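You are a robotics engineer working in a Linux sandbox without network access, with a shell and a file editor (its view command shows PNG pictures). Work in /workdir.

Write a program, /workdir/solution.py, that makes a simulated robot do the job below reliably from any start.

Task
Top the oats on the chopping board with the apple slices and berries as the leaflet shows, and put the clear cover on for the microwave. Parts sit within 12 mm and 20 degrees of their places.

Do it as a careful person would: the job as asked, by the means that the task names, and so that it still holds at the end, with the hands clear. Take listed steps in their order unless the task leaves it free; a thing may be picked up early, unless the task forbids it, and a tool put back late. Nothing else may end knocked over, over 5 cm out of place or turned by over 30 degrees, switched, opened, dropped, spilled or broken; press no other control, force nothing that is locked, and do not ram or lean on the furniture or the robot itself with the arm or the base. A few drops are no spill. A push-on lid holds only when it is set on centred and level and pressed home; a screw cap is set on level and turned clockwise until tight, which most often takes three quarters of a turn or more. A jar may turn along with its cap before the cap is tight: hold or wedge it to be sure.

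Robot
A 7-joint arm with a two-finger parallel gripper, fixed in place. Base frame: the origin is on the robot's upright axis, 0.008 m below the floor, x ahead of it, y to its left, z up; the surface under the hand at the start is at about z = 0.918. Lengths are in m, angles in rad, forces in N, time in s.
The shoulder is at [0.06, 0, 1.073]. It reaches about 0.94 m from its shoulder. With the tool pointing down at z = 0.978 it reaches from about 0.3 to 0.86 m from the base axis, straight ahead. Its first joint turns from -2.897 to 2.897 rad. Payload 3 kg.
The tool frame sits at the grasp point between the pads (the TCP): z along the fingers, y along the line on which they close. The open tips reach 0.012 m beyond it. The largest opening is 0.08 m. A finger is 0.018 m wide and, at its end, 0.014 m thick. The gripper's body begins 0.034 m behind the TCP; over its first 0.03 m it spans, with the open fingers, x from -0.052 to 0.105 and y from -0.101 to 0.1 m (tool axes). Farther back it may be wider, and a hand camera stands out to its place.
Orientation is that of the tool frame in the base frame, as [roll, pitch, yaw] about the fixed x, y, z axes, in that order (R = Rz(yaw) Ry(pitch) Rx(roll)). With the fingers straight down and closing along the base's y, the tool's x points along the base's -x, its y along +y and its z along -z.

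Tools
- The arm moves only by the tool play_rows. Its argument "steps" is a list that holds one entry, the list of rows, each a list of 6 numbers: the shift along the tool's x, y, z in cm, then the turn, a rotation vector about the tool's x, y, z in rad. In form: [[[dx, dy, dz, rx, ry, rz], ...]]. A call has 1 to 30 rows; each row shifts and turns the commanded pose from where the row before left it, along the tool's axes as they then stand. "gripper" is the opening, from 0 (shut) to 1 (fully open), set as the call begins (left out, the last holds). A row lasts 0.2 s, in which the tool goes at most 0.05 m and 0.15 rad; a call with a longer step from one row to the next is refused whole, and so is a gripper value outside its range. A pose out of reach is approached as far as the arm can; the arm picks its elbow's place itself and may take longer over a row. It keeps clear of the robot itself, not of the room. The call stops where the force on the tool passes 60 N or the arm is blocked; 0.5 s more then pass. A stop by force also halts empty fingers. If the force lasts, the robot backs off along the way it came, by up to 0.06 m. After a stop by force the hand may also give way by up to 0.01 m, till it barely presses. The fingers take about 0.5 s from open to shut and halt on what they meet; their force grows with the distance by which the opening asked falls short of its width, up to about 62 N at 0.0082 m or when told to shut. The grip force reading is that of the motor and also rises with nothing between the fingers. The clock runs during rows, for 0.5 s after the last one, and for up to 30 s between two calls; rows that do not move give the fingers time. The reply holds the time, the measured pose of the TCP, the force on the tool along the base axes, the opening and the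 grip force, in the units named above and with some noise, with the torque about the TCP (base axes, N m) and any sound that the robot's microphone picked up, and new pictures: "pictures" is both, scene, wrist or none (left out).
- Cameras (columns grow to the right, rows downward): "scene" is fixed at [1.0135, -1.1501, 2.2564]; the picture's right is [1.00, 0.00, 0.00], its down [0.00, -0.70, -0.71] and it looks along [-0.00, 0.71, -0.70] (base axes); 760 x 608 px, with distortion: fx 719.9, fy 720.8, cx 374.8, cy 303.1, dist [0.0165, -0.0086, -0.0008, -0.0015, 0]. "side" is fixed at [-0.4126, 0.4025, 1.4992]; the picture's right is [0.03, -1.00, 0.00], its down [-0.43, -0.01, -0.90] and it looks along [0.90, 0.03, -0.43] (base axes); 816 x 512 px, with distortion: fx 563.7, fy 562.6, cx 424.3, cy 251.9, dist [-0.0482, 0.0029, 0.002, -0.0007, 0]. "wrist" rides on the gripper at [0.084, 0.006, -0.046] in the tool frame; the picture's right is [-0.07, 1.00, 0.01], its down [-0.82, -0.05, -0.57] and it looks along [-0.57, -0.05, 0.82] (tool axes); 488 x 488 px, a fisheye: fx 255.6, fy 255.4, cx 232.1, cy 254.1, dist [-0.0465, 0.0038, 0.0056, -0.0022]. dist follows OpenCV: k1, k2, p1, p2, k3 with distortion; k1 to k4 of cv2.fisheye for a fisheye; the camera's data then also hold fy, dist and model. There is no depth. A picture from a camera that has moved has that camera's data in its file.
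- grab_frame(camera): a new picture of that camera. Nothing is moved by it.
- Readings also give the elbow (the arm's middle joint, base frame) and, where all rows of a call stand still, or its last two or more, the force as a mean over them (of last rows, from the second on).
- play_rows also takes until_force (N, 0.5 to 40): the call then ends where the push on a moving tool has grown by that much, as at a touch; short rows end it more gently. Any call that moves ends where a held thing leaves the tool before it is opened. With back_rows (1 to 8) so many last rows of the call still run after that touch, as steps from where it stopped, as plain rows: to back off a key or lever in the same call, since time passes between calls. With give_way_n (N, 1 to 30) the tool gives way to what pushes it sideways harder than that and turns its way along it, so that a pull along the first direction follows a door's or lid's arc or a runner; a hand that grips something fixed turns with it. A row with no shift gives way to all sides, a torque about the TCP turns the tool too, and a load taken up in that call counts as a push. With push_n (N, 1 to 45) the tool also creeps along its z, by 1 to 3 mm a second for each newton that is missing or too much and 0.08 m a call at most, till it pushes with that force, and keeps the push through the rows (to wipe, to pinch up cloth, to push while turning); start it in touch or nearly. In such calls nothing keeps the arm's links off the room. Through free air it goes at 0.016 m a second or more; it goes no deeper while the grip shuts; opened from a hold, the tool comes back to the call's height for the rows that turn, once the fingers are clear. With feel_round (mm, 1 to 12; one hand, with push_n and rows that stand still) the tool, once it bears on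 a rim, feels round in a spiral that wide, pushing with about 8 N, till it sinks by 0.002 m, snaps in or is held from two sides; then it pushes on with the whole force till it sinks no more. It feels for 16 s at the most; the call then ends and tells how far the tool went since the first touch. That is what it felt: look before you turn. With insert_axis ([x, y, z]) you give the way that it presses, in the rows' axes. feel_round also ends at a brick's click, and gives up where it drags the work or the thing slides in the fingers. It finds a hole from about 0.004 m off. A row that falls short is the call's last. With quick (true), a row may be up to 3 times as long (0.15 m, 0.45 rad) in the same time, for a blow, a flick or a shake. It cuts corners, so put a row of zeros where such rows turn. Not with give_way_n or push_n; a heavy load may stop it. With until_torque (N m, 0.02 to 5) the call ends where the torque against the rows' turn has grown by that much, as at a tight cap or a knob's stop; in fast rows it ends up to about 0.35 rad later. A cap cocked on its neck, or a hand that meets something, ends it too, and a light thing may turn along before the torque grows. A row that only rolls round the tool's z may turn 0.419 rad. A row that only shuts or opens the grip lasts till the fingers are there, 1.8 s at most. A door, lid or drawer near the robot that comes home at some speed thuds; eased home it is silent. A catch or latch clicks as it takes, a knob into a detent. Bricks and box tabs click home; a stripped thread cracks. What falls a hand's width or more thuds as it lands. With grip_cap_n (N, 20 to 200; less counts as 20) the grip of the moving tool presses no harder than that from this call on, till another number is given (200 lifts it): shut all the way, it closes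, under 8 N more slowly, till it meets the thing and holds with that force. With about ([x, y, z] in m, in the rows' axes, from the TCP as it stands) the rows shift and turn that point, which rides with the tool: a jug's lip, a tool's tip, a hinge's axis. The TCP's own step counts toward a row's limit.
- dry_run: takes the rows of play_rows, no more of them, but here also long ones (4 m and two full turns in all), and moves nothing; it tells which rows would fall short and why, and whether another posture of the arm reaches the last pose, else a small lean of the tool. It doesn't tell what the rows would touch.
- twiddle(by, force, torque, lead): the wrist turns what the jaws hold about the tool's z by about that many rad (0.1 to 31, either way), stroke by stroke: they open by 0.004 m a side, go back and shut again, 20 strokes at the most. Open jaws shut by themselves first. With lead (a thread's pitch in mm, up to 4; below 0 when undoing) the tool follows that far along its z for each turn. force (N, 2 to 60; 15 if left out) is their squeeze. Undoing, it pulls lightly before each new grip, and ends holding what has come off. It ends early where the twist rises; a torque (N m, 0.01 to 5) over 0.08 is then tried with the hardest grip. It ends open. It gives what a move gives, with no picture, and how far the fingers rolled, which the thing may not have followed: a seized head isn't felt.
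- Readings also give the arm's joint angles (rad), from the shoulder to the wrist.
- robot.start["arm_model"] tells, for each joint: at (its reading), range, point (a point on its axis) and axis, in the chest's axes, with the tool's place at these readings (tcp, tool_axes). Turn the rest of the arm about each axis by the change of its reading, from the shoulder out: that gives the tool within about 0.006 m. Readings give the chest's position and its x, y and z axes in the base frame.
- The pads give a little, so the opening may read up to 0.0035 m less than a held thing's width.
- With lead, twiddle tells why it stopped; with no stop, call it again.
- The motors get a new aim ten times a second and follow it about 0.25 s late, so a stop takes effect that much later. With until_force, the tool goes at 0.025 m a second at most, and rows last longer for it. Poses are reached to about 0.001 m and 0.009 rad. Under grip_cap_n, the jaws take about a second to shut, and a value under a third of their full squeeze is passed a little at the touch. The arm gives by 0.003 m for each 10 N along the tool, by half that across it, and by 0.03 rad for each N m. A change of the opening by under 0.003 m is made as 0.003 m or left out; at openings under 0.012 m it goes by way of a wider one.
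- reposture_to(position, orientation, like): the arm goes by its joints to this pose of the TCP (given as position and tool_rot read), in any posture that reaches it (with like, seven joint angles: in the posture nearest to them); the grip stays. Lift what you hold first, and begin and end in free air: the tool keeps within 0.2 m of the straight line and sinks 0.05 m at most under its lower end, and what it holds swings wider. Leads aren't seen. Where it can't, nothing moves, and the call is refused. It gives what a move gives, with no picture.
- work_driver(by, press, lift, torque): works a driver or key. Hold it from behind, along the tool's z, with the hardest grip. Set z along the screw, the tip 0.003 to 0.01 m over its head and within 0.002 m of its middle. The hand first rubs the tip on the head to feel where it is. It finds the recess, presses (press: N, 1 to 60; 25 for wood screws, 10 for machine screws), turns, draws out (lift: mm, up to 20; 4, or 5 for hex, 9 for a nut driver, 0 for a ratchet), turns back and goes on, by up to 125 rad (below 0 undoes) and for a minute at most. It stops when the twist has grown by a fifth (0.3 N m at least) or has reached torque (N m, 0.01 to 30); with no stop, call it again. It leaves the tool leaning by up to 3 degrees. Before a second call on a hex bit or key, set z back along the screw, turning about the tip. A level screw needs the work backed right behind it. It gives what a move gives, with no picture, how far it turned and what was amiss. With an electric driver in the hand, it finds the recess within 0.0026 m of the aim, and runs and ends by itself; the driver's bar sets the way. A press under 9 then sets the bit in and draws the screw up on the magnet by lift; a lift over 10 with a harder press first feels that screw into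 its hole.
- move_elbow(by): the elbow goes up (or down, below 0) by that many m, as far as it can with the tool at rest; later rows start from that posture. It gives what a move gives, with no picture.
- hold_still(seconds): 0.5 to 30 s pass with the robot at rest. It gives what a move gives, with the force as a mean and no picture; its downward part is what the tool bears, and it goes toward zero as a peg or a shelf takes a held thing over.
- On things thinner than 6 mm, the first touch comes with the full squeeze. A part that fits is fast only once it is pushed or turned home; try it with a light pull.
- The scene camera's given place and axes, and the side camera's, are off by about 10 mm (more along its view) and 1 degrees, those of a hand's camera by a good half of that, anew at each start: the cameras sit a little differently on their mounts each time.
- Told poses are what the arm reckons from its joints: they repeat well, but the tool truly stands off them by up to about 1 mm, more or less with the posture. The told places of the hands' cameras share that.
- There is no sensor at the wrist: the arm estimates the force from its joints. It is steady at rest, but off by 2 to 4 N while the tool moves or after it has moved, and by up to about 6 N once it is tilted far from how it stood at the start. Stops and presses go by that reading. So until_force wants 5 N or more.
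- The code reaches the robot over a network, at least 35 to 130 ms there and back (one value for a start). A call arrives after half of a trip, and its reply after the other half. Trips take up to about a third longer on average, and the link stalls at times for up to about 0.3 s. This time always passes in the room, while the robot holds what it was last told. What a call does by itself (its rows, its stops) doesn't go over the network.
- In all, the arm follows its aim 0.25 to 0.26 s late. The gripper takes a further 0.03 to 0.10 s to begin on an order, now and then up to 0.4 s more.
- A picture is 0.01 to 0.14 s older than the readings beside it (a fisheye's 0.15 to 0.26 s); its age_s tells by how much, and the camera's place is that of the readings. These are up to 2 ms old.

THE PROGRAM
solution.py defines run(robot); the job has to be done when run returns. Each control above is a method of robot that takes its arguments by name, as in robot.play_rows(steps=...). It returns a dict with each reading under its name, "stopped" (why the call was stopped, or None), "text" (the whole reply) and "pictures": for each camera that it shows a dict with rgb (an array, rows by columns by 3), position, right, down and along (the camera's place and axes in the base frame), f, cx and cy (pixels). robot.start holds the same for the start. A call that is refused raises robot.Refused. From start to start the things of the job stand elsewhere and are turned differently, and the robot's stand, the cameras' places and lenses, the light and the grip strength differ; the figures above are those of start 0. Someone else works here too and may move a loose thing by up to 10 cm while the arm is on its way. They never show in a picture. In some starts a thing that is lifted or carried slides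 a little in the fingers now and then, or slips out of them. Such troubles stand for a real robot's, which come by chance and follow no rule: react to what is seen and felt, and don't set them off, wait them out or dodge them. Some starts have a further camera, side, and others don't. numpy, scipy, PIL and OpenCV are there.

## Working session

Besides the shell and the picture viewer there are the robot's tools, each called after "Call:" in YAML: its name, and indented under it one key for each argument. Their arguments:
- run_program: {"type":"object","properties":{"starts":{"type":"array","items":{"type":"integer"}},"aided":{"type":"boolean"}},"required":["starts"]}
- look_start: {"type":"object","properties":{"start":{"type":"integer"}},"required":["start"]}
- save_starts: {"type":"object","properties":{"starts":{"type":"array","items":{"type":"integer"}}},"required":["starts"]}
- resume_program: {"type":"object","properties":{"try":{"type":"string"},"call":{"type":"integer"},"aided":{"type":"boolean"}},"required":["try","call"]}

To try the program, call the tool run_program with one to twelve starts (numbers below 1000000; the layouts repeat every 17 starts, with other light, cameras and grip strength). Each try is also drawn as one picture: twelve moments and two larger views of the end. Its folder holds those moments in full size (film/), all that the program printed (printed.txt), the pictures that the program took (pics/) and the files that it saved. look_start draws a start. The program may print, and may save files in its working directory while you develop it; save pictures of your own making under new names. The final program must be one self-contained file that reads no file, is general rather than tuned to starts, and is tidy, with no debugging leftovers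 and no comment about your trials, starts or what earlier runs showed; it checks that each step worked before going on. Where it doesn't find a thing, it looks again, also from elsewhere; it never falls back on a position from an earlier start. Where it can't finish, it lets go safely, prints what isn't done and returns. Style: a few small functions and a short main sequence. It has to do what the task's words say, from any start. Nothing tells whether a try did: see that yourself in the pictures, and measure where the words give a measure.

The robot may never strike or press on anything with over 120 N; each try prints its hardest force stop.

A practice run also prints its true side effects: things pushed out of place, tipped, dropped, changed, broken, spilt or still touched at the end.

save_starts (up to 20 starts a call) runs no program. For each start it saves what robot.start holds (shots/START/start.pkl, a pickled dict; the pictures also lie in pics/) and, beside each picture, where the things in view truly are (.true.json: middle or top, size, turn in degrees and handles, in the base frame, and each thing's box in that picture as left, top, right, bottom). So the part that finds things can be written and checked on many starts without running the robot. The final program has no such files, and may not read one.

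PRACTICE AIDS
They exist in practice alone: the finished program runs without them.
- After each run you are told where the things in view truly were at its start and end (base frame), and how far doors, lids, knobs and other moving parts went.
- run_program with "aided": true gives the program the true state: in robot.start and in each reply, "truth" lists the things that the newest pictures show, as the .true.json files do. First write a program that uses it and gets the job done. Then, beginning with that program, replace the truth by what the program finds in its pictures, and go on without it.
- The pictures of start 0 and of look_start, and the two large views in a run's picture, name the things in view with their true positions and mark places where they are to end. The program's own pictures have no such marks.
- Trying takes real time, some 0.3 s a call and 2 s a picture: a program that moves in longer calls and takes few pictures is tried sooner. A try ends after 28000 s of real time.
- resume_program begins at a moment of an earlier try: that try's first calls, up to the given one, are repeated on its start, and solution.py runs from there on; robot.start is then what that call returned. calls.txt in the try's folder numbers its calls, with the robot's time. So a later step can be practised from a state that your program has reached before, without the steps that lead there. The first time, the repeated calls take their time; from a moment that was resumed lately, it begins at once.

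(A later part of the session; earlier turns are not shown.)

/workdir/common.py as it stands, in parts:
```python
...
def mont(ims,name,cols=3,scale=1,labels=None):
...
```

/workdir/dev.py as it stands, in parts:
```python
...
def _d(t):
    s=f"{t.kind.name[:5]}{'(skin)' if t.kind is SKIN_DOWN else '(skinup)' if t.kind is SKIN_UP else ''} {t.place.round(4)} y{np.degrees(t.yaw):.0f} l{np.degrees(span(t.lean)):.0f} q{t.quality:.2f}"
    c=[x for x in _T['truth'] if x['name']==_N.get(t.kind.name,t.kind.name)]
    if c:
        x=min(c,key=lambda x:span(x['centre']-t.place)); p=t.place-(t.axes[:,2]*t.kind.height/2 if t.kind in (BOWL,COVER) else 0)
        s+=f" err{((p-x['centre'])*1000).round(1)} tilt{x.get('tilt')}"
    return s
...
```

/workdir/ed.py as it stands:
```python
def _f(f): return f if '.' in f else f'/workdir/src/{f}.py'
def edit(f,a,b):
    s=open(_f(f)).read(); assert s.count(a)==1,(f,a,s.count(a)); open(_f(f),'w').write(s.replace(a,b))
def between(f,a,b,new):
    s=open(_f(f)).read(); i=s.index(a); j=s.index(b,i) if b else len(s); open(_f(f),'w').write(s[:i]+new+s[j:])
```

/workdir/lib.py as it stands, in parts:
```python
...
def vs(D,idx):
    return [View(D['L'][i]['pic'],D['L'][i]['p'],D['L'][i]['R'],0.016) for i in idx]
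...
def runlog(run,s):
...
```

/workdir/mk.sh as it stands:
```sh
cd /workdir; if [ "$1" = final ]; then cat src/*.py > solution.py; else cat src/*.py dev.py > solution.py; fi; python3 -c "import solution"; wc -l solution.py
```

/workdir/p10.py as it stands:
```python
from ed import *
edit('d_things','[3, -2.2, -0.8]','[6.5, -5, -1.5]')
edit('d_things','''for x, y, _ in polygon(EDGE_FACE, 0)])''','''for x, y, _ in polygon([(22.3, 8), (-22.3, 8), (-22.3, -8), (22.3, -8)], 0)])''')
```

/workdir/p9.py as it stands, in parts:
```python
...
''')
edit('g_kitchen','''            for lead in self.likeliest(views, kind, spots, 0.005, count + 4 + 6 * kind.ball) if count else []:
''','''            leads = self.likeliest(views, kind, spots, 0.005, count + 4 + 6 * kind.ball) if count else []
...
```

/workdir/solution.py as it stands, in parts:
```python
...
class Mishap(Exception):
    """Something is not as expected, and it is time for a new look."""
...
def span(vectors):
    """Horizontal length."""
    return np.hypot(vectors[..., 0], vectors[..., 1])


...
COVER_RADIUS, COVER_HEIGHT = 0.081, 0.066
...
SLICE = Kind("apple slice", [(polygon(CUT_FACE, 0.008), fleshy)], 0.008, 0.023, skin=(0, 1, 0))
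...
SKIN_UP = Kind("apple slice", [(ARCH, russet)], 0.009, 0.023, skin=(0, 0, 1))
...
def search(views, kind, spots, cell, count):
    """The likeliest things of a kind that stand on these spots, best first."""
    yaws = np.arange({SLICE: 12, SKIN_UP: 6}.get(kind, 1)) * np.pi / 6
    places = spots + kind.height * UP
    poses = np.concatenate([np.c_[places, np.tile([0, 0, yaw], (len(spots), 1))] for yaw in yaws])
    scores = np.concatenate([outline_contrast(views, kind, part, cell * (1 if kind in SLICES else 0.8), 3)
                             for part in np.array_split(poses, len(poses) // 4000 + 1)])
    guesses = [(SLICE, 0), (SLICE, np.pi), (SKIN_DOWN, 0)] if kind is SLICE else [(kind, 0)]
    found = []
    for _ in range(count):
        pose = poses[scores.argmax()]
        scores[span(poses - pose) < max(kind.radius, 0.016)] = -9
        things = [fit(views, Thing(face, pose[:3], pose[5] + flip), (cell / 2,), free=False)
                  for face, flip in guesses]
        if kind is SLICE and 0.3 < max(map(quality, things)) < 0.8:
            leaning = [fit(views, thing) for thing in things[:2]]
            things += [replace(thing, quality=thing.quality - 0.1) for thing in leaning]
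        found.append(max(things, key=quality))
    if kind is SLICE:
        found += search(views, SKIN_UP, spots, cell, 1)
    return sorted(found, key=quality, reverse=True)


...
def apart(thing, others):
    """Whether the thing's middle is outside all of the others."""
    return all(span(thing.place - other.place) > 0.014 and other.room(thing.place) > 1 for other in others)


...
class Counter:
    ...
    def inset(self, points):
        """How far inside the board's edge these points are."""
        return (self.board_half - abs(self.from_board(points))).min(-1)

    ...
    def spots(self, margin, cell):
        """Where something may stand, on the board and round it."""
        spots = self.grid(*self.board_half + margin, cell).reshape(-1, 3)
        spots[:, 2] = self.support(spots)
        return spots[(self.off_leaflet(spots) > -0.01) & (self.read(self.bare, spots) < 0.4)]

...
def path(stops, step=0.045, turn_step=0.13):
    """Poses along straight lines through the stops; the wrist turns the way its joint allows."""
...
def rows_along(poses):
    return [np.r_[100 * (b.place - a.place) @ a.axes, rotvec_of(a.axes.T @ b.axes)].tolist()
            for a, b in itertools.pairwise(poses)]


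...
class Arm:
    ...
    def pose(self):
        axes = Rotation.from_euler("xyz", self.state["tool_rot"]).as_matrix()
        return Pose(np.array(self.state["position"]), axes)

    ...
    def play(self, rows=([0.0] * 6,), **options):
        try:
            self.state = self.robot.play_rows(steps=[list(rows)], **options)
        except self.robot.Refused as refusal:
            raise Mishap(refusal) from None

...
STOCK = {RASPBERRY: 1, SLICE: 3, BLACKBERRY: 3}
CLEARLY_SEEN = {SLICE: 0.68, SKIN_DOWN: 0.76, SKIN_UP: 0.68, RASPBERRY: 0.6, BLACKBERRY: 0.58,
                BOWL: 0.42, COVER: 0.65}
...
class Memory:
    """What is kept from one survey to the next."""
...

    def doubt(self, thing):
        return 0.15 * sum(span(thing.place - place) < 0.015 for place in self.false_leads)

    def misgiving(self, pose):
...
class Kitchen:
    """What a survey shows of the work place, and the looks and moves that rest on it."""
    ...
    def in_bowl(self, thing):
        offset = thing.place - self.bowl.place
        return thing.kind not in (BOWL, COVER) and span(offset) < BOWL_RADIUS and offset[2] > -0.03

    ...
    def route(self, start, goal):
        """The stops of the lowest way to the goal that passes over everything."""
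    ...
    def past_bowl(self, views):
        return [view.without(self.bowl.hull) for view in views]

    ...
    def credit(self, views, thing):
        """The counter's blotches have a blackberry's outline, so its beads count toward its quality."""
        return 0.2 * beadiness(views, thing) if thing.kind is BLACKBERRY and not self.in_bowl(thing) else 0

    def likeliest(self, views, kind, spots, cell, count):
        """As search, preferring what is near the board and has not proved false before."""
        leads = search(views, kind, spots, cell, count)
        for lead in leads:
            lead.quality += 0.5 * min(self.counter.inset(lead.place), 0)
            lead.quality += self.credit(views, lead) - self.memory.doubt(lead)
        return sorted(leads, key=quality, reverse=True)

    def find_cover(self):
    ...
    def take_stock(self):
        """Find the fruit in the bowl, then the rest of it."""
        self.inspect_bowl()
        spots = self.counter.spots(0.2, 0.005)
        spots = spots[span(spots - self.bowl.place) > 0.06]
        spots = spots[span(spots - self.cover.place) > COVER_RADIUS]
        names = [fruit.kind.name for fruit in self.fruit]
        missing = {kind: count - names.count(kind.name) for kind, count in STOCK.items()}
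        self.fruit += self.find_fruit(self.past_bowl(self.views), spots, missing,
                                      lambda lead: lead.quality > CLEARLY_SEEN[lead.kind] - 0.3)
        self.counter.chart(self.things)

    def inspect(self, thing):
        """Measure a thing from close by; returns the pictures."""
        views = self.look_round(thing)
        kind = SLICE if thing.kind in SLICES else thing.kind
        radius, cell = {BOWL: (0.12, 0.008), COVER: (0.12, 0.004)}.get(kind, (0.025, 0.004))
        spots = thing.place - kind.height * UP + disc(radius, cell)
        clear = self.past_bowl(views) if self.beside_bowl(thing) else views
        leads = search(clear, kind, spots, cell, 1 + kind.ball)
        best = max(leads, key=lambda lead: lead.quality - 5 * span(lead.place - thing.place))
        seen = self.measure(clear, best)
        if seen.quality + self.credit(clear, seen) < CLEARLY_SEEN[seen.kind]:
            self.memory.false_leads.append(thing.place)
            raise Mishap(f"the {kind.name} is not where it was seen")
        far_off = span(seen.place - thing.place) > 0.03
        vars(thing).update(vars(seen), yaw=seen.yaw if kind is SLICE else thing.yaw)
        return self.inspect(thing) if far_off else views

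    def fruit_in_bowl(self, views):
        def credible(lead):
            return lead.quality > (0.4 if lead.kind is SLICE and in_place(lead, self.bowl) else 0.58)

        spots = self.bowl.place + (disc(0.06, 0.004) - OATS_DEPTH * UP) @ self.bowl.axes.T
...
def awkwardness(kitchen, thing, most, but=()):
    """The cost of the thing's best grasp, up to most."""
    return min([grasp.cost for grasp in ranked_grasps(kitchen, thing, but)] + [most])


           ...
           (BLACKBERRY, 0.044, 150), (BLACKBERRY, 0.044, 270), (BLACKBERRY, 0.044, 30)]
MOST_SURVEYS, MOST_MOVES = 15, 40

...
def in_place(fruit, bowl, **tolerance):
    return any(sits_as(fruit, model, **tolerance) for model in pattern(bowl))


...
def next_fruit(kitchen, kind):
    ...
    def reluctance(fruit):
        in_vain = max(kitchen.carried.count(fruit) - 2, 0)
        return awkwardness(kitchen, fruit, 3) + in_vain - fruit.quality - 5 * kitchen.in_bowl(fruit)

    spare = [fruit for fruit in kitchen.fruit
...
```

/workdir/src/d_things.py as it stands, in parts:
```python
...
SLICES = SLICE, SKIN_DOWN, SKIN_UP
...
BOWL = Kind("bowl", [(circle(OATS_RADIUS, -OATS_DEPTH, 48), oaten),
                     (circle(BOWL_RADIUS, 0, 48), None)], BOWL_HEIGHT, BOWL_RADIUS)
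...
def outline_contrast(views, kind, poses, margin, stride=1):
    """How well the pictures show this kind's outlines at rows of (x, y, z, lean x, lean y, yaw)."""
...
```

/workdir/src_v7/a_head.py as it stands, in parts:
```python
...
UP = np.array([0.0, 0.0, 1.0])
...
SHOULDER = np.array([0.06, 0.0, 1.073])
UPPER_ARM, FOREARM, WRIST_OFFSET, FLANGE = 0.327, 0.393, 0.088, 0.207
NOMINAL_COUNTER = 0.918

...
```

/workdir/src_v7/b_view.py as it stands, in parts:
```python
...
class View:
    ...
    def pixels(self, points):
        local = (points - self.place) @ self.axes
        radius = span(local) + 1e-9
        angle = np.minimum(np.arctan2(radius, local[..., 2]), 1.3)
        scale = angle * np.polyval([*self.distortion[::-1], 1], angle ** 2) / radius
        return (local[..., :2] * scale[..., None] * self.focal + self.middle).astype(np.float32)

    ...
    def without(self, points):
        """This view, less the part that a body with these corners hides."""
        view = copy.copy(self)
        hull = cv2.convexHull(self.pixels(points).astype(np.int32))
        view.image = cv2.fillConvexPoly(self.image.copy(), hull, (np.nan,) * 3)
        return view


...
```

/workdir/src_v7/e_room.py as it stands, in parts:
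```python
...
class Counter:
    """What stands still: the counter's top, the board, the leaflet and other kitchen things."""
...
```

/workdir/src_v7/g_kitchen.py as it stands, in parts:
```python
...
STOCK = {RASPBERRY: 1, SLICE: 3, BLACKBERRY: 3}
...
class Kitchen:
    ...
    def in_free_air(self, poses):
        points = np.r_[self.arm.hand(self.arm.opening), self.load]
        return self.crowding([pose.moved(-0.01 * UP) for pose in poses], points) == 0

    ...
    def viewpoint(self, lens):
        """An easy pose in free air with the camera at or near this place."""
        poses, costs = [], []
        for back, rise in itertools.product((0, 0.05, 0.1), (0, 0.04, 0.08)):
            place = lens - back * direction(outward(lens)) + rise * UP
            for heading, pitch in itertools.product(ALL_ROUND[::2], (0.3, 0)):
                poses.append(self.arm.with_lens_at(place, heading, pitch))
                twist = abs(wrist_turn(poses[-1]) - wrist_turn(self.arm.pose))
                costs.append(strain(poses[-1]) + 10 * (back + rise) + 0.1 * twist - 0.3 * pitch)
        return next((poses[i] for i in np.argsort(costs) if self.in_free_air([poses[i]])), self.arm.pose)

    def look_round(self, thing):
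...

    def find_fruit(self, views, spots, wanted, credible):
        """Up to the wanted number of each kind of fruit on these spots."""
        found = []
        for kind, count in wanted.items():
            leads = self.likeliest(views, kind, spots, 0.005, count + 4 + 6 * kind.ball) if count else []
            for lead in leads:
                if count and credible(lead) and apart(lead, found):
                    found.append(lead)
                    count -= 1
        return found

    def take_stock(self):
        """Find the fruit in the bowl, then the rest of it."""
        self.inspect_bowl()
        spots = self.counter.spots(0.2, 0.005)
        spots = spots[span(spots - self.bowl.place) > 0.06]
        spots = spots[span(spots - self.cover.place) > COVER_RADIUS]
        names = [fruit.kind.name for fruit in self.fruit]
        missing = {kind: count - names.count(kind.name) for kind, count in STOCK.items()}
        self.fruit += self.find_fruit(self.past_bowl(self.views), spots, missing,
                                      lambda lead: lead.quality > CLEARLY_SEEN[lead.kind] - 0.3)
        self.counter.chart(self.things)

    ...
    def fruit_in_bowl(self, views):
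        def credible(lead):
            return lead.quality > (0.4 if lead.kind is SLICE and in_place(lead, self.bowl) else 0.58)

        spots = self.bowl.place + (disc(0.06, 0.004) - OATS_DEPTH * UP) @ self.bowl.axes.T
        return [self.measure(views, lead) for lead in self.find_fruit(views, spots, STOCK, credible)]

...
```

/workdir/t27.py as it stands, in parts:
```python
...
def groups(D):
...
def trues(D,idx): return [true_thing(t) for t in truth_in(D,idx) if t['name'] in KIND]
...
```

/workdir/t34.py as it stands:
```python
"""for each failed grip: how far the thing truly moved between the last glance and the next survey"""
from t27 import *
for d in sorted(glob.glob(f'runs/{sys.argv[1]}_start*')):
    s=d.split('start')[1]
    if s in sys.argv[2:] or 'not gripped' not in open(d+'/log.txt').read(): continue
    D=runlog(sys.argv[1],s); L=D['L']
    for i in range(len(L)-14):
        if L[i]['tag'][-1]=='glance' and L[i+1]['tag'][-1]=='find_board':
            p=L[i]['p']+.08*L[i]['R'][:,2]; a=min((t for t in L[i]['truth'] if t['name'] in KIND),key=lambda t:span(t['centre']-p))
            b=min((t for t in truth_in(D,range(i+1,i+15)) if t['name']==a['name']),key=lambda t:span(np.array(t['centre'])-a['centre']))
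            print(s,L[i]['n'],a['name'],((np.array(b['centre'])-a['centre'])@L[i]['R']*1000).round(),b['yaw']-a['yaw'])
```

```bash
cd /workdir && cat > p11.py <<'E'
from ed import *
edit('d_things','search(views, SKIN_UP, spots, cell, 1)','search(views, SKIN_UP, spots, cell, count)')
edit('g_kitchen','SKIN_UP: 0.68','SKIN_UP: 0.72')
edit('g_kitchen','''            lead.quality += 0.5 * min(self.counter.inset(lead.place), 0)
            lead.quality += self.credit(views, lead) - self.memory.doubt(lead)
        return sorted(leads, key=quality, reverse=True)
''','''            lead.quality += 0.5 * min(self.counter.inset(lead.place), 0) + self.credit(views, lead)
        return sorted(leads, key=self.memory.trust, reverse=True)
''')
edit('g_kitchen','''    def doubt(self, thing):
        return 0.15 * sum(span(thing.place - place) < 0.015 for place in self.false_leads)
''','''    def doubts(self, thing):
        return sum(span(thing.place - place) < 0.015 for place in self.false_leads)

    def trust(self, thing):
        return thing.quality - CLEARLY_SEEN[thing.kind] - 0.15 * self.doubts(thing)
''')
edit('g_kitchen','''        if seen.quality + self.credit(clear, seen) < CLEARLY_SEEN[seen.kind]:
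''','''        grace = 0.03 * min(self.memory.doubts(thing), 2)  # for a lead that stays the likeliest
        if seen.quality + self.credit(clear, seen) + grace < CLEARLY_SEEN[seen.kind]:
''')
edit('g_kitchen','lambda lead: lead.quality > CLEARLY_SEEN[lead.kind] - 0.3)','lambda lead: lead.quality > CLEARLY_SEEN[lead.kind] / 2)')
edit('g_kitchen','''            return lead.quality > (0.4 if lead.kind is SLICE and in_place(lead, self.bowl) else 0.58)
''','''            expected = lead.kind is SLICE and in_place(lead, self.bowl)
            return lead.quality > (0.4 if expected else 0.66 if lead.kind is SKIN_UP else 0.58)
''')
edit('i_job','''        in_vain = max(kitchen.carried.count(fruit) - 2, 0)
        return awkwardness(kitchen, fruit, 3) + in_vain - fruit.quality - 5 * kitchen.in_bowl(fruit)
''','''        in_vain, trust = max(kitchen.carried.count(fruit) - 2, 0), kitchen.memory.trust(fruit)
        return awkwardness(kitchen, fruit, 3) + in_vain - trust - 5 * kitchen.in_bowl(fruit)
''')
edit('i_job','MOST_SURVEYS, MOST_MOVES = 15, 40','MOST_SURVEYS, MOST_MOVES = 20, 40')
E
python3 p11.py; awk 'length>110' src/*.py; cat > exp/e16.py <<'E'


def _run(robot):
    arm, memory = Arm(robot), Memory([])
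    k = Kitchen(arm, memory); k.take_stock()
    sp = k.counter.spots(.2, .005); sp = sp[(span(sp - k.bowl.place) > .06) & (span(sp - k.cover.place) > COVER_RADIUS)]
    L = [l for l in k.likeliest(k.past_bowl(k.views), SLICE, sp, .005, 7) if apart(l, k.fruit)]
    for f in [l for l in L if l.kind is SKIN_UP][:4] + [l for l in L if l.kind is not SKIN_UP][:2]:
        print('\nLEAD', _d(f).split('err')[0]); k.fruit.append(f)
        try: k.inspect(f); print(' ACCEPTED')
        except Mishap as m: pass
        k.fruit.remove(f)
E
cat src/*.py dev.py exp/e16.py > solution.py; python3 -c "import solution"
```

```text
(no output)
```

Call:
run_program:
  starts: [215,316,207,314,3007]
  aided: true

```text
start 215: the program ran to its end; ended at 166 s after 115 calls; force stops 0; side effects: none; picture: runs/049_start215/film.png
truly, at the start (base frame, m): oat bowl middle [0.556, 0.438, 0.966], turned -34.0 degrees; apple slice middle [0.631, 0.541, 0.94], turned -6.0 degrees; blackberry middle [0.708, 0.4, 0.943], turned 70.0 degrees; apple slice middle [0.756, 0.442, 0.94], turned 136.0 degrees; blackberry middle [0.486, 0.325, 0.928], turned -17.0 degrees; apple slice middle [0.429, 0.419, 0.94], turned -29.0 degrees; blackberry middle [0.588, 0.283, 0.943], turned 29.0 degrees; raspberry middle [0.704, 0.271, 0.943], turned 86.0 degrees; microwave cover middle [0.444, 0.581, 0.965], turned -85.0 degrees; chopping board middle [0.568, 0.454, 0.925], turned -44.0 degrees
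truly, at the end (base frame, m): oat bowl middle [0.556, 0.438, 0.966], turned -34.0 degrees; apple slice middle [0.631, 0.541, 0.94], turned -6.0 degrees; blackberry middle [0.708, 0.4, 0.943], turned 70.0 degrees; apple slice middle [0.756, 0.442, 0.94], turned 136.0 degrees; blackberry middle [0.486, 0.325, 0.928], turned -17.0 degrees; apple slice middle [0.429, 0.419, 0.94], turned -29.0 degrees; blackberry middle [0.588, 0.283, 0.943], turned 29.0 degrees; raspberry middle [0.704, 0.271, 0.943], turned 86.0 degrees; microwave cover middle [0.444, 0.581, 0.965], turned -85.0 degrees; pot holder middle [0.19, 0.789, 0.921], its own corners [[0.046, 0.797, 0.921], [0.164, 0.651, 0.92], [0.326, 0.781, 0.921], [0.208, 0.927, 0.921]], 100% lying open; apple middle [0.278, 0.637, 0.95], turned -155.0 degrees; kitchen scale middle [0.339, 1.002, 0.926], turned 133.0 degrees; leaflet middle [0.642, 0.741, 1.048], turned -44.0 degrees; chopping board middle [0.568, 0.454, 0.925], turned -44.0 degrees
truly, parts that move: kitchen scale tare button slides from 0 (shut) to 2 (open) mm: -0 at the start, -0 to -0 on the way, -0 at the end

start 316: the program ran to its end; ended at 168 s after 115 calls; force stops 0; side effects: none; picture: runs/049_start316/film.png
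truly, at the start (base frame, m): oat bowl middle [0.585, 0.38, 0.965], turned -41.0 degrees; apple slice middle [0.613, 0.218, 0.939], turned -55.0 degrees; blackberry middle [0.646, 0.132, 0.929], turned 126.0 degrees; apple slice middle [0.706, 0.325, 0.939], turned 129.0 degrees; blackberry middle [0.669, 0.498, 0.929], turned -95.0 degrees; apple slice middle [0.782, 0.334, 0.939], turned 144.0 degrees; blackberry middle [0.854, 0.284, 0.929], turned -75.0 degrees; raspberry middle [0.657, 0.217, 0.942], turned -164.0 degrees; microwave cover middle [0.46, 0.521, 0.964], turned 53.0 degrees; apple middle [0.33, 0.604, 0.951], turned -158.0 degrees; chopping board middle [0.585, 0.394, 0.925], turned -49.0 degrees
truly, at the end (base frame, m): oat bowl middle [0.585, 0.38, 0.965], turned -41.0 degrees; apple slice middle [0.613, 0.218, 0.939], turned -55.0 degrees; blackberry middle [0.646, 0.132, 0.929], turned 126.0 degrees; apple slice middle [0.706, 0.325, 0.939], turned 129.0 degrees; blackberry middle [0.669, 0.498, 0.929], turned -95.0 degrees; apple slice middle [0.782, 0.334, 0.939], turned 144.0 degrees; blackberry middle [0.854, 0.284, 0.929], turned -75.0 degrees; raspberry middle [0.657, 0.217, 0.942], turned -164.0 degrees; microwave cover middle [0.46, 0.521, 0.964], turned 53.0 degrees; quarter-cup measure middle [0.908, 0.207, 0.929], turned 23.0 degrees; small plastic cup middle [0.904, 0.095, 0.936], turned -165.0 degrees; breakfast bowl middle [0.975, 0.371, 0.952], turned -179.0 degrees; spoon middle [0.864, 0.458, 0.926], turned -131.0 degrees; half-cup measure middle [1.024, 0.141, 0.934], turned 68.0 degrees; chopping board middle [0.585, 0.394, 0.925], turned -49.0 degrees; blue-rimmed ramekin middle [0.913, -0.017, 0.949], turned -147.0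 degrees
truly, parts that move: kitchen scale tare button slides from 0 (shut) to 2 (open) mm: -0 at the start, -0 to -0 on the way, -0 at the end

start 207: the program ran to its end; ended at 178 s after 123 calls; force stops 0; side effects: none; picture: runs/049_start207/film.png
truly, at the start (base frame, m): oat bowl middle [0.489, 0.322, 0.947], turned -50.0 degrees; apple slice middle [0.76, 0.314, 0.921], turned -87.0 degrees; blackberry middle [0.557, 0.391, 0.924], turned 112.0 degrees; apple slice middle [0.55, 0.569, 0.921], turned -13.0 degrees; blackberry middle [0.692, 0.326, 0.924], turned -16.0 degrees; apple slice middle [0.663, 0.462, 0.921], turned 162.0 degrees; blackberry middle [0.714, 0.364, 0.924], turned 122.0 degrees; raspberry middle [0.668, 0.35, 0.924], turned 89.0 degrees; microwave cover middle [0.41, 0.546, 0.946], turned -166.0 degrees
truly, at the end (base frame, m): oat bowl middle [0.489, 0.322, 0.947], turned -50.0 degrees; apple slice middle [0.76, 0.314, 0.921], turned -87.0 degrees; blackberry middle [0.557, 0.391, 0.924], turned 112.0 degrees; apple slice middle [0.55, 0.569, 0.921], turned -13.0 degrees; blackberry middle [0.692, 0.326, 0.924], turned -16.0 degrees; apple slice middle [0.663, 0.462, 0.921], turned 162.0 degrees; blackberry middle [0.714, 0.364, 0.924], turned 122.0 degrees; raspberry middle [0.668, 0.35, 0.924], turned 89.0 degrees; microwave cover middle [0.41, 0.546, 0.946], turned -166.0 degrees; small plastic cup middle [0.839, 0.166, 0.919], turned 177.0 degrees; half-cup measure middle [0.963, 0.177, 0.917], turned 34.0 degrees; quarter-cup measure middle [0.867, 0.247, 0.912], turned -7.0 degrees; blue-rimmed ramekin middle [0.894, 0.029, 0.931], turned -156.0 degrees; eggshell middle [1.061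, 0.121, 0.914], turned -137.0 degrees; breakfast bowl middle [0.968, 0.4, 0.934], turned -177.0 degrees; sifter lid middle [1.12, 0.221, 0.95], turned -161.0 degrees
truly, parts that move: kitchen scale tare button slides from 0 (shut) to 2 (open) mm: -0 at the start, -0 to -0 on the way, -0 at the end

start 314: the program ran to its end; ended at 173 s after 112 calls; force stops 0; side effects: none; picture: runs/049_start314/film.png
truly, at the start (base frame, m): oat bowl middle [0.45, 0.432, 0.959], turned -45.0 degrees; apple slice middle [0.433, 0.28, 0.928], turned -137.0 degrees; blackberry middle [0.659, 0.378, 0.937], turned -74.0 degrees; apple slice middle [0.582, 0.222, 0.934], turned -35.0 degrees; blackberry middle [0.581, 0.357, 0.937], turned 72.0 degrees; apple slice middle [0.589, 0.469, 0.934], turned 155.0 degrees; blackberry middle [0.386, 0.347, 0.937], turned 109.0 degrees; raspberry middle [0.644, 0.315, 0.936], turned -123.0 degrees; microwave cover middle [0.311, 0.542, 0.959], turned -137.0 degrees; apple middle [0.167, 0.613, 0.944], turned -150.0 degrees; chopping board middle [0.45, 0.443, 0.918], turned -40.0 degrees; pot holder middle [0.053, 0.752, 0.914], its own corners [[-0.091, 0.749, 0.915], [0.037, 0.612, 0.914], [0.19, 0.753, 0.914], [0.062, 0.891, 0.915]], 100% lying open
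truly, at the end (base frame, m): oat bowl middle [0.45, 0.432, 0.959], turned -45.0 degrees; apple slice middle [0.433, 0.28, 0.928], turned -137.0 degrees; blackberry middle [0.659, 0.378, 0.937], turned -74.0 degrees; apple slice middle [0.582, 0.222, 0.934], turned -35.0 degrees; blackberry middle [0.581, 0.357, 0.937], turned 72.0 degrees; apple slice middle [0.589, 0.469, 0.934], turned 155.0 degrees; blackberry middle [0.386, 0.347, 0.937], turned 109.0 degrees; raspberry middle [0.644, 0.315, 0.936], turned -123.0 degrees; microwave cover middle [0.311, 0.542, 0.959], turned -137.0 degrees; chopping board middle [0.45, 0.443, 0.918], turned -40.0 degrees; spoon middle [0.734, 0.533, 0.919], turned -122.0 degrees; quarter-cup measure middle [0.81, 0.332, 0.922], turned 1.0 degrees; small plastic cup middle [0.79, 0.243, 0.929], turned -172.0 degrees; breakfast bowl middle [0.856, 0.493, 0.945], turned -91.0 degrees; blue-rimmed ramekin middle [0.779, 0.115, 0.942], turned -92.0 degrees; leaflet middle [0.509, 0.735, 1.049], turned -40.0 degrees
truly, parts that move: kitchen scale tare button slides from 0 (shut) to 2 (open) mm: -0 at the start, -0 to -0 on the way, -0 at the end

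start 3007: the program ran to its end; ended at 170 s after 106 calls; force stops 0; side effects: none; picture: runs/049_start3007/film.png
truly, at the start (base frame, m): oat bowl middle [0.494, 0.453, 0.96], turned -39.0 degrees; apple slice middle [0.382, 0.396, 0.929], turned 27.0 degrees; blackberry middle [0.632, 0.423, 0.937], turned -135.0 degrees; apple slice middle [0.619, 0.256, 0.934], turned -121.0 degrees; blackberry middle [0.539, 0.247, 0.922], turned -11.0 degrees; apple slice middle [0.584, 0.302, 0.934], turned 92.0 degrees; blackberry middle [0.702, 0.381, 0.937], turned -7.0 degrees; raspberry middle [0.648, 0.533, 0.922], turned -92.0 degrees; microwave cover middle [0.335, 0.588, 0.959], turned 2.0 degrees; apple middle [0.202, 0.639, 0.944], turned -129.0 degrees; chopping board middle [0.491, 0.474, 0.919], turned -39.0 degrees
truly, at the end (base frame, m): oat bowl middle [0.494, 0.453, 0.96], turned -39.0 degrees; apple slice middle [0.382, 0.396, 0.929], turned 27.0 degrees; blackberry middle [0.632, 0.423, 0.937], turned -135.0 degrees; apple slice middle [0.619, 0.256, 0.934], turned -121.0 degrees; blackberry middle [0.539, 0.247, 0.922], turned -11.0 degrees; apple slice middle [0.584, 0.302, 0.934], turned 92.0 degrees; blackberry middle [0.702, 0.381, 0.937], turned -7.0 degrees; raspberry middle [0.648, 0.533, 0.922], turned -92.0 degrees; microwave cover middle [0.335, 0.588, 0.959], turned 2.0 degrees; pot holder middle [0.085, 0.771, 0.915], its own corners [[-0.058, 0.765, 0.915], [0.074, 0.631, 0.914], [0.222, 0.776, 0.915], [0.09, 0.91, 0.916]], 100% lying open; kitchen scale middle [0.214, 0.986, 0.921], turned 150.0 degrees; apple middle [0.202, 0.639, 0.944], turned -129.0 degrees; leaflet middle [0.517, 0.758, 1.044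], turned -36.0 degrees
truly, parts that move: kitchen scale tare button slides from 0 (shut) to 2 (open) mm: -0 at the start, -0 to -0 on the way, -0 at the end
```

```bash
cd /workdir && sh mk.sh; for d in runs/049_*; do echo $d; grep -E "^   apple" $d/log.txt | sed -E 's/.*apple//; s/\[.*\]//' | tr '\n' ';'; echo; sed -n '/LEAD/,$p' $d/log.txt | sed -E 's/ err.*tilt[0-9None]*//; s/ y-?[0-9]+//; s/(0\.[0-9]{2})[0-9]*/\1/g; s/apple//' | tr -d '\n' | sed 's/LEAD/\n/g; s/  */ /g'; echo; done
```

```text
1594 solution.py
runs/049_start207
  y272 l0 q0.93 ;  y-12 l0 q0.91 ;  y162 l0 q0.86 ;

 (skinup) [0.26 0.67 0.90] l0 q0.45 m20 (skinup) [0.27 0.67 0.92] l20 q0.62
 (skinup) [0.32 0.66 0.90] l0 q0.36 m23 (skinup) [0.32 0.65 0.91 ] l26 q0.36
 (skinup) [0.32 0.69 0.90] l0 q0.35 m26 (skinup) [0.30 0.67 0.91] l18 q0.47
 (skinup) [0.28 0.64 0.90] l0 q0.32 m29 (skinup) [0.29 0.62 0.92] l15 q0.47
 [0.37 0.81 0.90] l0 q0.41 m32 [0.37 0.81 0.89] l0 q0.39
 [0.92 0.18 0.90] l0 q0.37 m35 (skin) [0.90 0.18 0.90] l14 q0.29
runs/049_start215
  y-6 l0 q0.98 ;  y136 l0 q0.98 ;  y332 l0 q0.96 ;

 (skinup) [0.25 0.63 0.92] l0 q0.53 m20 (skinup) [0.25 0.63 0.94 ] l0 q0.49
 (skinup) [0.28 0.61 0.92] l0 q0.50 m23 (skinup) [0.27 0.61 0.92] l18 q0.38
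 (skinup) [0.30 0.64 0.92] l0 q0.46 m26 (skinup) [0.30 0.65 0.93] l23 q0.49
 (skinup) [0.31 0.76 0.92] l0 q0.34 m29 (skinup) [0.30 0.77 0.92] l0 q0.21
 [0.79 0.51 0.92] l0 q0.39 m32 [0.79 0.51 0.92] l0 q0.52
 [0.36 0.80 0.92] l0 q0.35 m35 [0.35 0.81 0.92] l31 q0.43
runs/049_start3007
  y92 l0 q0.90 ;  y237 l0 q0.82 ;  y220 l0 q0.48 ;

 (skinup) [0.19 0.62 0.92] l0 q0.46 m20 (skinup) [0.21 0.62 0.90] l20 q0.32
 (skinup) [0.17 0.64 0.92] l0 q0.38 m23 (skinup) [0.18 0.65 0.92] l18 q0.49
 (skinup) [1.0188 0.45 0.92] l0 q0.31 SHORT travel [0.84 0.34 1.0223] h29 p17 r0 w185 for [1.0008 0.45 1.017 ] h0 p17 r0 w154 [0.43, 1.114, -0.09, 0.52, 0.13, 1.201, -3.269]
 (skinup) [0.21 0.63 0.92] l0 q0.27 m27 (skinup) [0.20 0.60 0.92] l40 q0.45
 [0.30 0.92 0.91] l0 q0.40 SHORT travel [0.28 0.77 1.1831] h59 p17 r0 w166 for [0.25 0.97 1.016 ] h0 p17 r0 w102 [1.203, 0.92, 0.35, 0.46, -0.37, 1.487, -2.82]
 [0.25 0.89 0.91] l0 q0.38 m31 [0.24 0.88 0.91] l0 q0.21
runs/049_start314
  y325 l0 q0.99 ;  y154 l0 q0.92 ;  y223 l23 q0.84 ;

 (skinup) [0.14 0.60 0.91] l0 q0.51 m20 (skinup) [0.14 0.63 0.93 ] l28 q0.42
 (skinup) [0.16 0.59 0.91] l0 q0.42 m23 (skinup) [0.14 0.59 0.93] l0 q0.59
 (skinup) [0.59 0.26 0.93] l0 q0.27 m26 (skinup) [0.60 0.27 0.92] l0 q0.27
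 (skinup) [0.56 0.01 0.91] l0 q0.26 m29 (skinup) [0.56 0.01 0.91] l0 q0.29
 [0.92 0.30 0.91] l31 q0.51 m32 [0.92 0.28 0.91] l0 q0.34
 [0.70 0.46 0.91 ] l26 q0.50 m35 [0.68 0.46 0.92] l28 q0.35
runs/049_start316
  y145 l0 q0.98 ;  y306 l0 q0.95 ;  y129 l0 q0.93 ;

 (skinup) [0.30 0.59 0.92] l0 q0.51 m20 (skinup) [0.31 0.58 0.94] l11 q0.48
 (skinup) [0.33 0.58 0.92] l0 q0.51 m23 (skinup) [0.32 0.57 0.93 ] l14 q0.47
 (skinup) [0.35 0.72 0.92] l0 q0.36 m26 (skinup) [0.35 0.73 0.92] l29 q0.29
 (skinup) [0.30 0.62 0.92] l0 q0.35 m29 (skinup) [0.31 0.62 0.94] l26 q0.62
 [0.41 0.76 0.92] l0 q0.37 m32 [0.40 0.77 0.91] l0 q0.38
 (skin) [0.92 0.21 0.92] l0 q0.45 m35 (skin) [0.91 0.21 0.93] l0 q0.52
```

```bash
cd /workdir && export OMP_NUM_THREADS=1 OPENBLAS_NUM_THREADS=1; cat > t57.py <<'E'
from t27 import *
ims=[];lab=[]
for a in (('049',3007),('048',202),('046',2106)):
    D=runlog(*a)
    for tag,idx in groups(D):
        if tag!='survey': continue
        V=vs(D,idx); c=Counter(V); T=trues(D,idx); t,tl=min(T,key=lambda x:span(x[0].place-[.382,.396,0])); B=[x for x,_ in T if x.kind is BOWL][0]; W=[v.without(B.hull) for v in V]
        sp=c.spots(.2,.005); sp=sp[span(sp-B.place)>.06]; near=sp[span(sp-t.place)<.02]
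        d=lambda l:f"{'*'*int(span(l.place-t.place)<.02)}{SLICES.index(l.kind)}:{l.quality:.2f}"
        P=np.concatenate([np.c_[sp+.008*UP,np.tile([0,0,y],(len(sp),1))] for y in np.arange(12)*np.pi/6]); s=np.concatenate([outline_contrast(W,SLICE,p,.005,3) for p in np.array_split(P,50)]); top=[]
        for _ in range(25): p=P[s.argmax()]; top.append('*'*int(span(p[:3]-t.place)<.02)+f'{s.max()*100:.0f}'); s[span(P-p)<.023]=-9
        l=search(W,SLICE,near,.005,1)[0]
        print(a,tl,len(near),'coarse',*top,'| local',d(l),((l.place-t.place)*1000).round(),np.degrees(span(l.lean)).round())
        for v in sorted(V,key=lambda v:span(v.place-t.place))[:5]:
            p=v.pixels(t.place).astype(int); ims.append(np.pad(v.rgb,((99,99),(99,99),(0,0)))[p[1]+54:p[1]+144,p[0]+54:p[0]+144]); lab.append(a[1])
mont(ims,'crop',10,1.45,lab)
E
python3 t57.py
```

```text
('049', 3007) 27 51 coarse 92 90 74 59 59 56 54 54 54 *53 50 50 50 47 46 46 44 44 44 43 42 42 42 41 41 | local *0:0.81 [ 1. -1. -1.] 25.0
('048', 202) 27 51 coarse 99 98 69 60 59 58 56 56 52 *52 51 47 47 47 47 46 45 45 44 44 44 44 44 44 43 | local *0:0.77 [ 2. -2. -1.] 24.0
('048', 202) 27 51 coarse 99 67 62 60 *57 55 54 54 53 53 51 50 50 49 48 48 47 47 46 46 45 45 44 44 43 | local *0:0.81 [ 2. -2. -0.] 24.0
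('046', 2106) 27 51 coarse 98 97 *64 57 55 53 51 50 49 48 47 46 46 46 45 45 44 44 44 43 43 43 41 41 40 | local *0:0.84 [-0. -0. -1.] 26.0
```

View /workdir/v/crop.png

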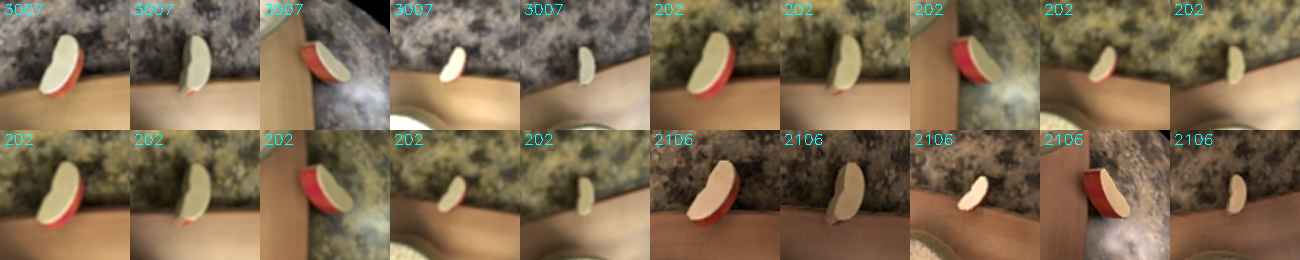

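```bash
cd /workdir && cat > p12.py <<'E'
from ed import *
between('g_kitchen','    def find_fruit(','    def take_stock','''    def find_fruit(self, views, spots, wanted, spare, credible):
        """Up to the wanted number of each kind of fruit on these spots, out of so many more leads."""
        found = []
        for kind, count in wanted.items():
            for lead in self.likeliest(views, kind, spots, 0.005, count + spare) if count else []:
                if count and credible(lead) and apart(lead, found):
                    found.append(lead)
                    count -= 1
        return found

''')
edit('g_kitchen','spots = spots[span(spots - self.bowl.place) > 0.06]','spots = spots[(span(spots - SHOULDER) < FARTHEST_GRASP) & (span(spots - self.bowl.place) > 0.06)]')
edit('g_kitchen','spots, missing,\n','spots, missing, 17,\n')
edit('g_kitchen','self.find_fruit(views, spots, STOCK, credible)','self.find_fruit(views, spots, STOCK, 4, credible)')
edit('a_head','NOMINAL_COUNTER = 0.918','FARTHEST_GRASP = 0.95  # level, from the shoulder\nNOMINAL_COUNTER = 0.918')
edit('g_kitchen','itertools.product((0, 0.05, 0.1), (0, 0.04, 0.08))','itertools.product((0, 0.05, 0.1, 0.15), (0, 0.04, 0.08, 0.12))')
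edit('g_kitchen','''        return next((poses[i] for i in np.argsort(costs) if self.in_free_air([poses[i]])), self.arm.pose)
''','''        in_reach = (poses[i] for i in np.argsort(costs) if np.isfinite(costs[i]))
        return next((pose for pose in in_reach if self.in_free_air([pose])), self.arm.pose)
''')
E
python3 p12.py; awk 'length>110' src/*.py; sh mk.sh; sed -n '135,150p' runs/047_start3008/calls.txt | tr '\n' ';'
```

```text
1595 solution.py
135 245.9 s play_rows;136 246.7 s play_rows;137 248.4 s play_rows;138 249.2 s play_rows;139 251.0 s play_rows;140 251.7 s play_rows;141 255.9 s play_rows;142 256.6 s play_rows;143 258.2 s play_rows;144 259.0 s play_rows;145 260.4 s play_rows;146 261.1 s play_rows;147 262.5 s play_rows;148 263.2 s play_rows;149 269.0 s play_rows;150 269.8 s play_rows;
```

Call:
resume_program:
  try: "047_start3008"
  call: 160
  aided: true

```text
start 3008: the program ran to its end; ended at 1053 s after 462 calls; force stops 0; side effects: none; picture: runs/050_start3008/film.png
truly, at the start (base frame, m): oat bowl middle [0.477, 0.229, 0.946], turned -154.0 degrees; apple slice middle [0.417, 0.363, 0.928], turned 38.0 degrees; blackberry middle [0.596, 0.457, 0.932], turned -81.0 degrees; apple slice middle [0.597, 0.52, 0.914], turned 94.0 degrees; blackberry middle [0.526, 0.439, 0.932], turned 28.0 degrees; apple slice middle [0.758, 0.334, 0.915], turned -132.0 degrees; blackberry middle [0.533, 0.592, 0.917], turned 122.0 degrees; raspberry middle [0.62, 0.401, 0.931], turned -82.0 degrees; microwave cover middle [0.358, 0.496, 0.953], turned -83.0 degrees; apple middle [0.204, 0.657, 0.939], turned -164.0 degrees; chopping board middle [0.48, 0.459, 0.913], turned -48.0 degrees
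truly, at the end (base frame, m): oat bowl middle [0.478, 0.169, 0.939], turned -153.0 degrees; apple slice middle [0.497, 0.133, 0.967], turned -64.0 degrees; blackberry middle [0.522, 0.167, 0.97], turned -159.0 degrees; apple slice middle [0.437, 0.171, 0.967], turned 177.0 degrees; blackberry middle [0.459, 0.208, 0.97], turned 55.0 degrees; apple slice middle [0.501, 0.204, 0.967], turned 57.0 degrees; blackberry middle [0.453, 0.131, 0.97], turned 133.0 degrees; raspberry middle [0.479, 0.165, 0.969], turned -63.0 degrees; microwave cover middle [0.477, 0.168, 0.997], turned -113.0 degrees; chopping board middle [0.48, 0.459, 0.913], turned -48.0 degrees; quarter-cup measure middle [0.828, 0.286, 0.917], turned 6.0 degrees
Looking again: the apple slice was not gripped. / Looking again: the cover was not lifted. / The oats are topped and covered.
```

```bash
cd /workdir; grep -E "PLAN|skin|glance|Look|STOP|SLID" runs/050_start3008/log.txt | sed -E 's/ +/ /g; s/ g[0-9.]+>[0-9.]+@0\.[0-2]//g' | grep -vE "berry|black|raspb" | cut -c1-260; python3 t34.py 050
```

```text
 apple(skinup) [0.6069 0.3743 0.9295] y6 l0 q0.72 
 m20 apple(skinup) [0.6072 0.3749 0.9295] y6 l0 q0.86 err[ 0.2 -0.1 -0.5] tilt90
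PLAN 43 t 388.2 apple slice [0.6073 0.3735 0.9354] h-84 p-9 r-0 w62 wd0.046 sl0.013 c0.45 -> [0.616 0.2833 0.9363] h135 p57 r0 w-72
 glance21 True apple(skinup) [0.6068 0.378 0.9295] y9 l0 q0.37 err[-0.2 3. -0.5] tilt90 grip 0.0592 0.1
PLAN 80 t 445.2 apple slice [0.614 0.2867 0.9355] h43 p-0 r0 w196 wd0.018 sl0.013 c0.22 -> [0.5003 0.2037 0.9755] h-123 p-0 r0 w32
 glance28 True apple [0.614 0.2867 0.9285] y224 l0 q0.94 err[-0. 0.7 0.5] tilt0 grip 0.0312 0.1
PLAN 123 t 508.9 apple slice [0.6015 0.5204 0.9215] h-143 p-0 r0 w-7 wd0.041 sl0.013 c1.69 -> [0.6087 0.2867 0.9365] h33 p-0 r0 w185
 glance37 True apple [0.5968 0.5198 0.9145] y94 l0 q1.00 err[-0.2 -0.2 0.5] tilt0 grip 0.054 0.1
 down [ 0.4 -0.5 -0.2] [-0.2, -1.0, -0.8] STOP 132 stopped in row 1: the held thing left the tool; the commanded pose is now the measured one [0.6015, 0.52, 0.9219] [0.2, -1.0, -1.2] 0.0292 0.1
Looking again: the apple slice was not gripped.
PLAN 183 t 636.4 apple slice [0.6032 0.5212 0.9271] h-125 p-9 r0 w11 wd0.018 sl0.013 c0.43 -> [0.4384 0.1714 0.9811] h-3 p-9 r0 w153
 glance58 True apple [0.6038 0.5219 0.9142] y54 l0 q1.00 err[-0.2 -0.1 0.2] tilt0 grip 0.0312 0.0
 down [ 0.3 -0.1 0.8] [0.6, -1.2, -1.0] g22.8>22.0@0.3 g21.6>21.2@0.6 STOP 272 stopped in row 1: the held thing left the tool; the commanded pose is now the measured one [0.5969, 0.4578, 0.9359] [0.7, -1.1, -1.2] 0.0208 1.8
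PLAN 375 t 915.8 cover [0.3581 0.4958 0.9812] h-75 p-0 r0 w46 wd0.028 sl0.02 c0.00 -> [0.478 0.1692 1.0282] h-109 p-0 r0 w49
 glance103 True cover [0.3576 0.4964 0.9862] y0 l0 q0.68 err[-0.4 0.4 0.2] tilt0 grip 0.048 0.0
 down [-0.4 0.1 -0.1] [0.5, -0.2, 0.6] g0.0>25.6@19.2 STOP 383 stopped in row 2: the held thing left the tool; the commanded pose is now the measured one [0.3584, 0.4954, 1.0661] [0.6, -0.1, -0.7] 0.0168 0.1
Looking again: the cover was not lifted.
PLAN 434 t 1017.4 cover [0.3541 0.49 0.9806] h-75 p-0 r0 w46 wd0.028 sl0.02 c0.00 -> [0.4779 0.169 1.0276] h-108 p-0 r0 w50
 glance124 True cover [0.3531 0.4903 0.9856] y0 l0 q0.68 err[-0.9 0.3 -0.4] tilt0 grip 0.048 0.1
3008 129 apple slice [-7. -3.  0.] -40.0
3008 378 microwave cover [5. 5. 0.] 2.0
```

```bash
cd /workdir && cat > exp/e17.py <<'E'


_set_down = set_down; _T['drops'] = 0
def set_down(kitchen, thing, grasp, release, goals):
    arm = kitchen.arm; R = _T.setdefault('R', np.random.default_rng(int(abs(arm.lens).sum() * 1e7)))
    if _T['drops'] < 4 and R.random() < (.45 if thing.kind in SLICES else .3):
        _T['drops'] += 1
        P = path([arm.pose, *kitchen.route(arm.pose, release.hover)]); i = min(R.integers(1, len(P) - 1), 28)
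        arm.play(rows_along(P[:i + 1])); print('\nDROP', thing.kind.name, arm.pose.place)
        arm.play(rows_along(P[i:i + 3]), gripper=(grasp.width + .012) / .08)
        raise Mishap('drop')
    return _set_down(kitchen, thing, grasp, release, goals)
E
cat src/*.py dev.py exp/e17.py > solution.py; python3 -c "import solution"
```

```text
(no output)
```

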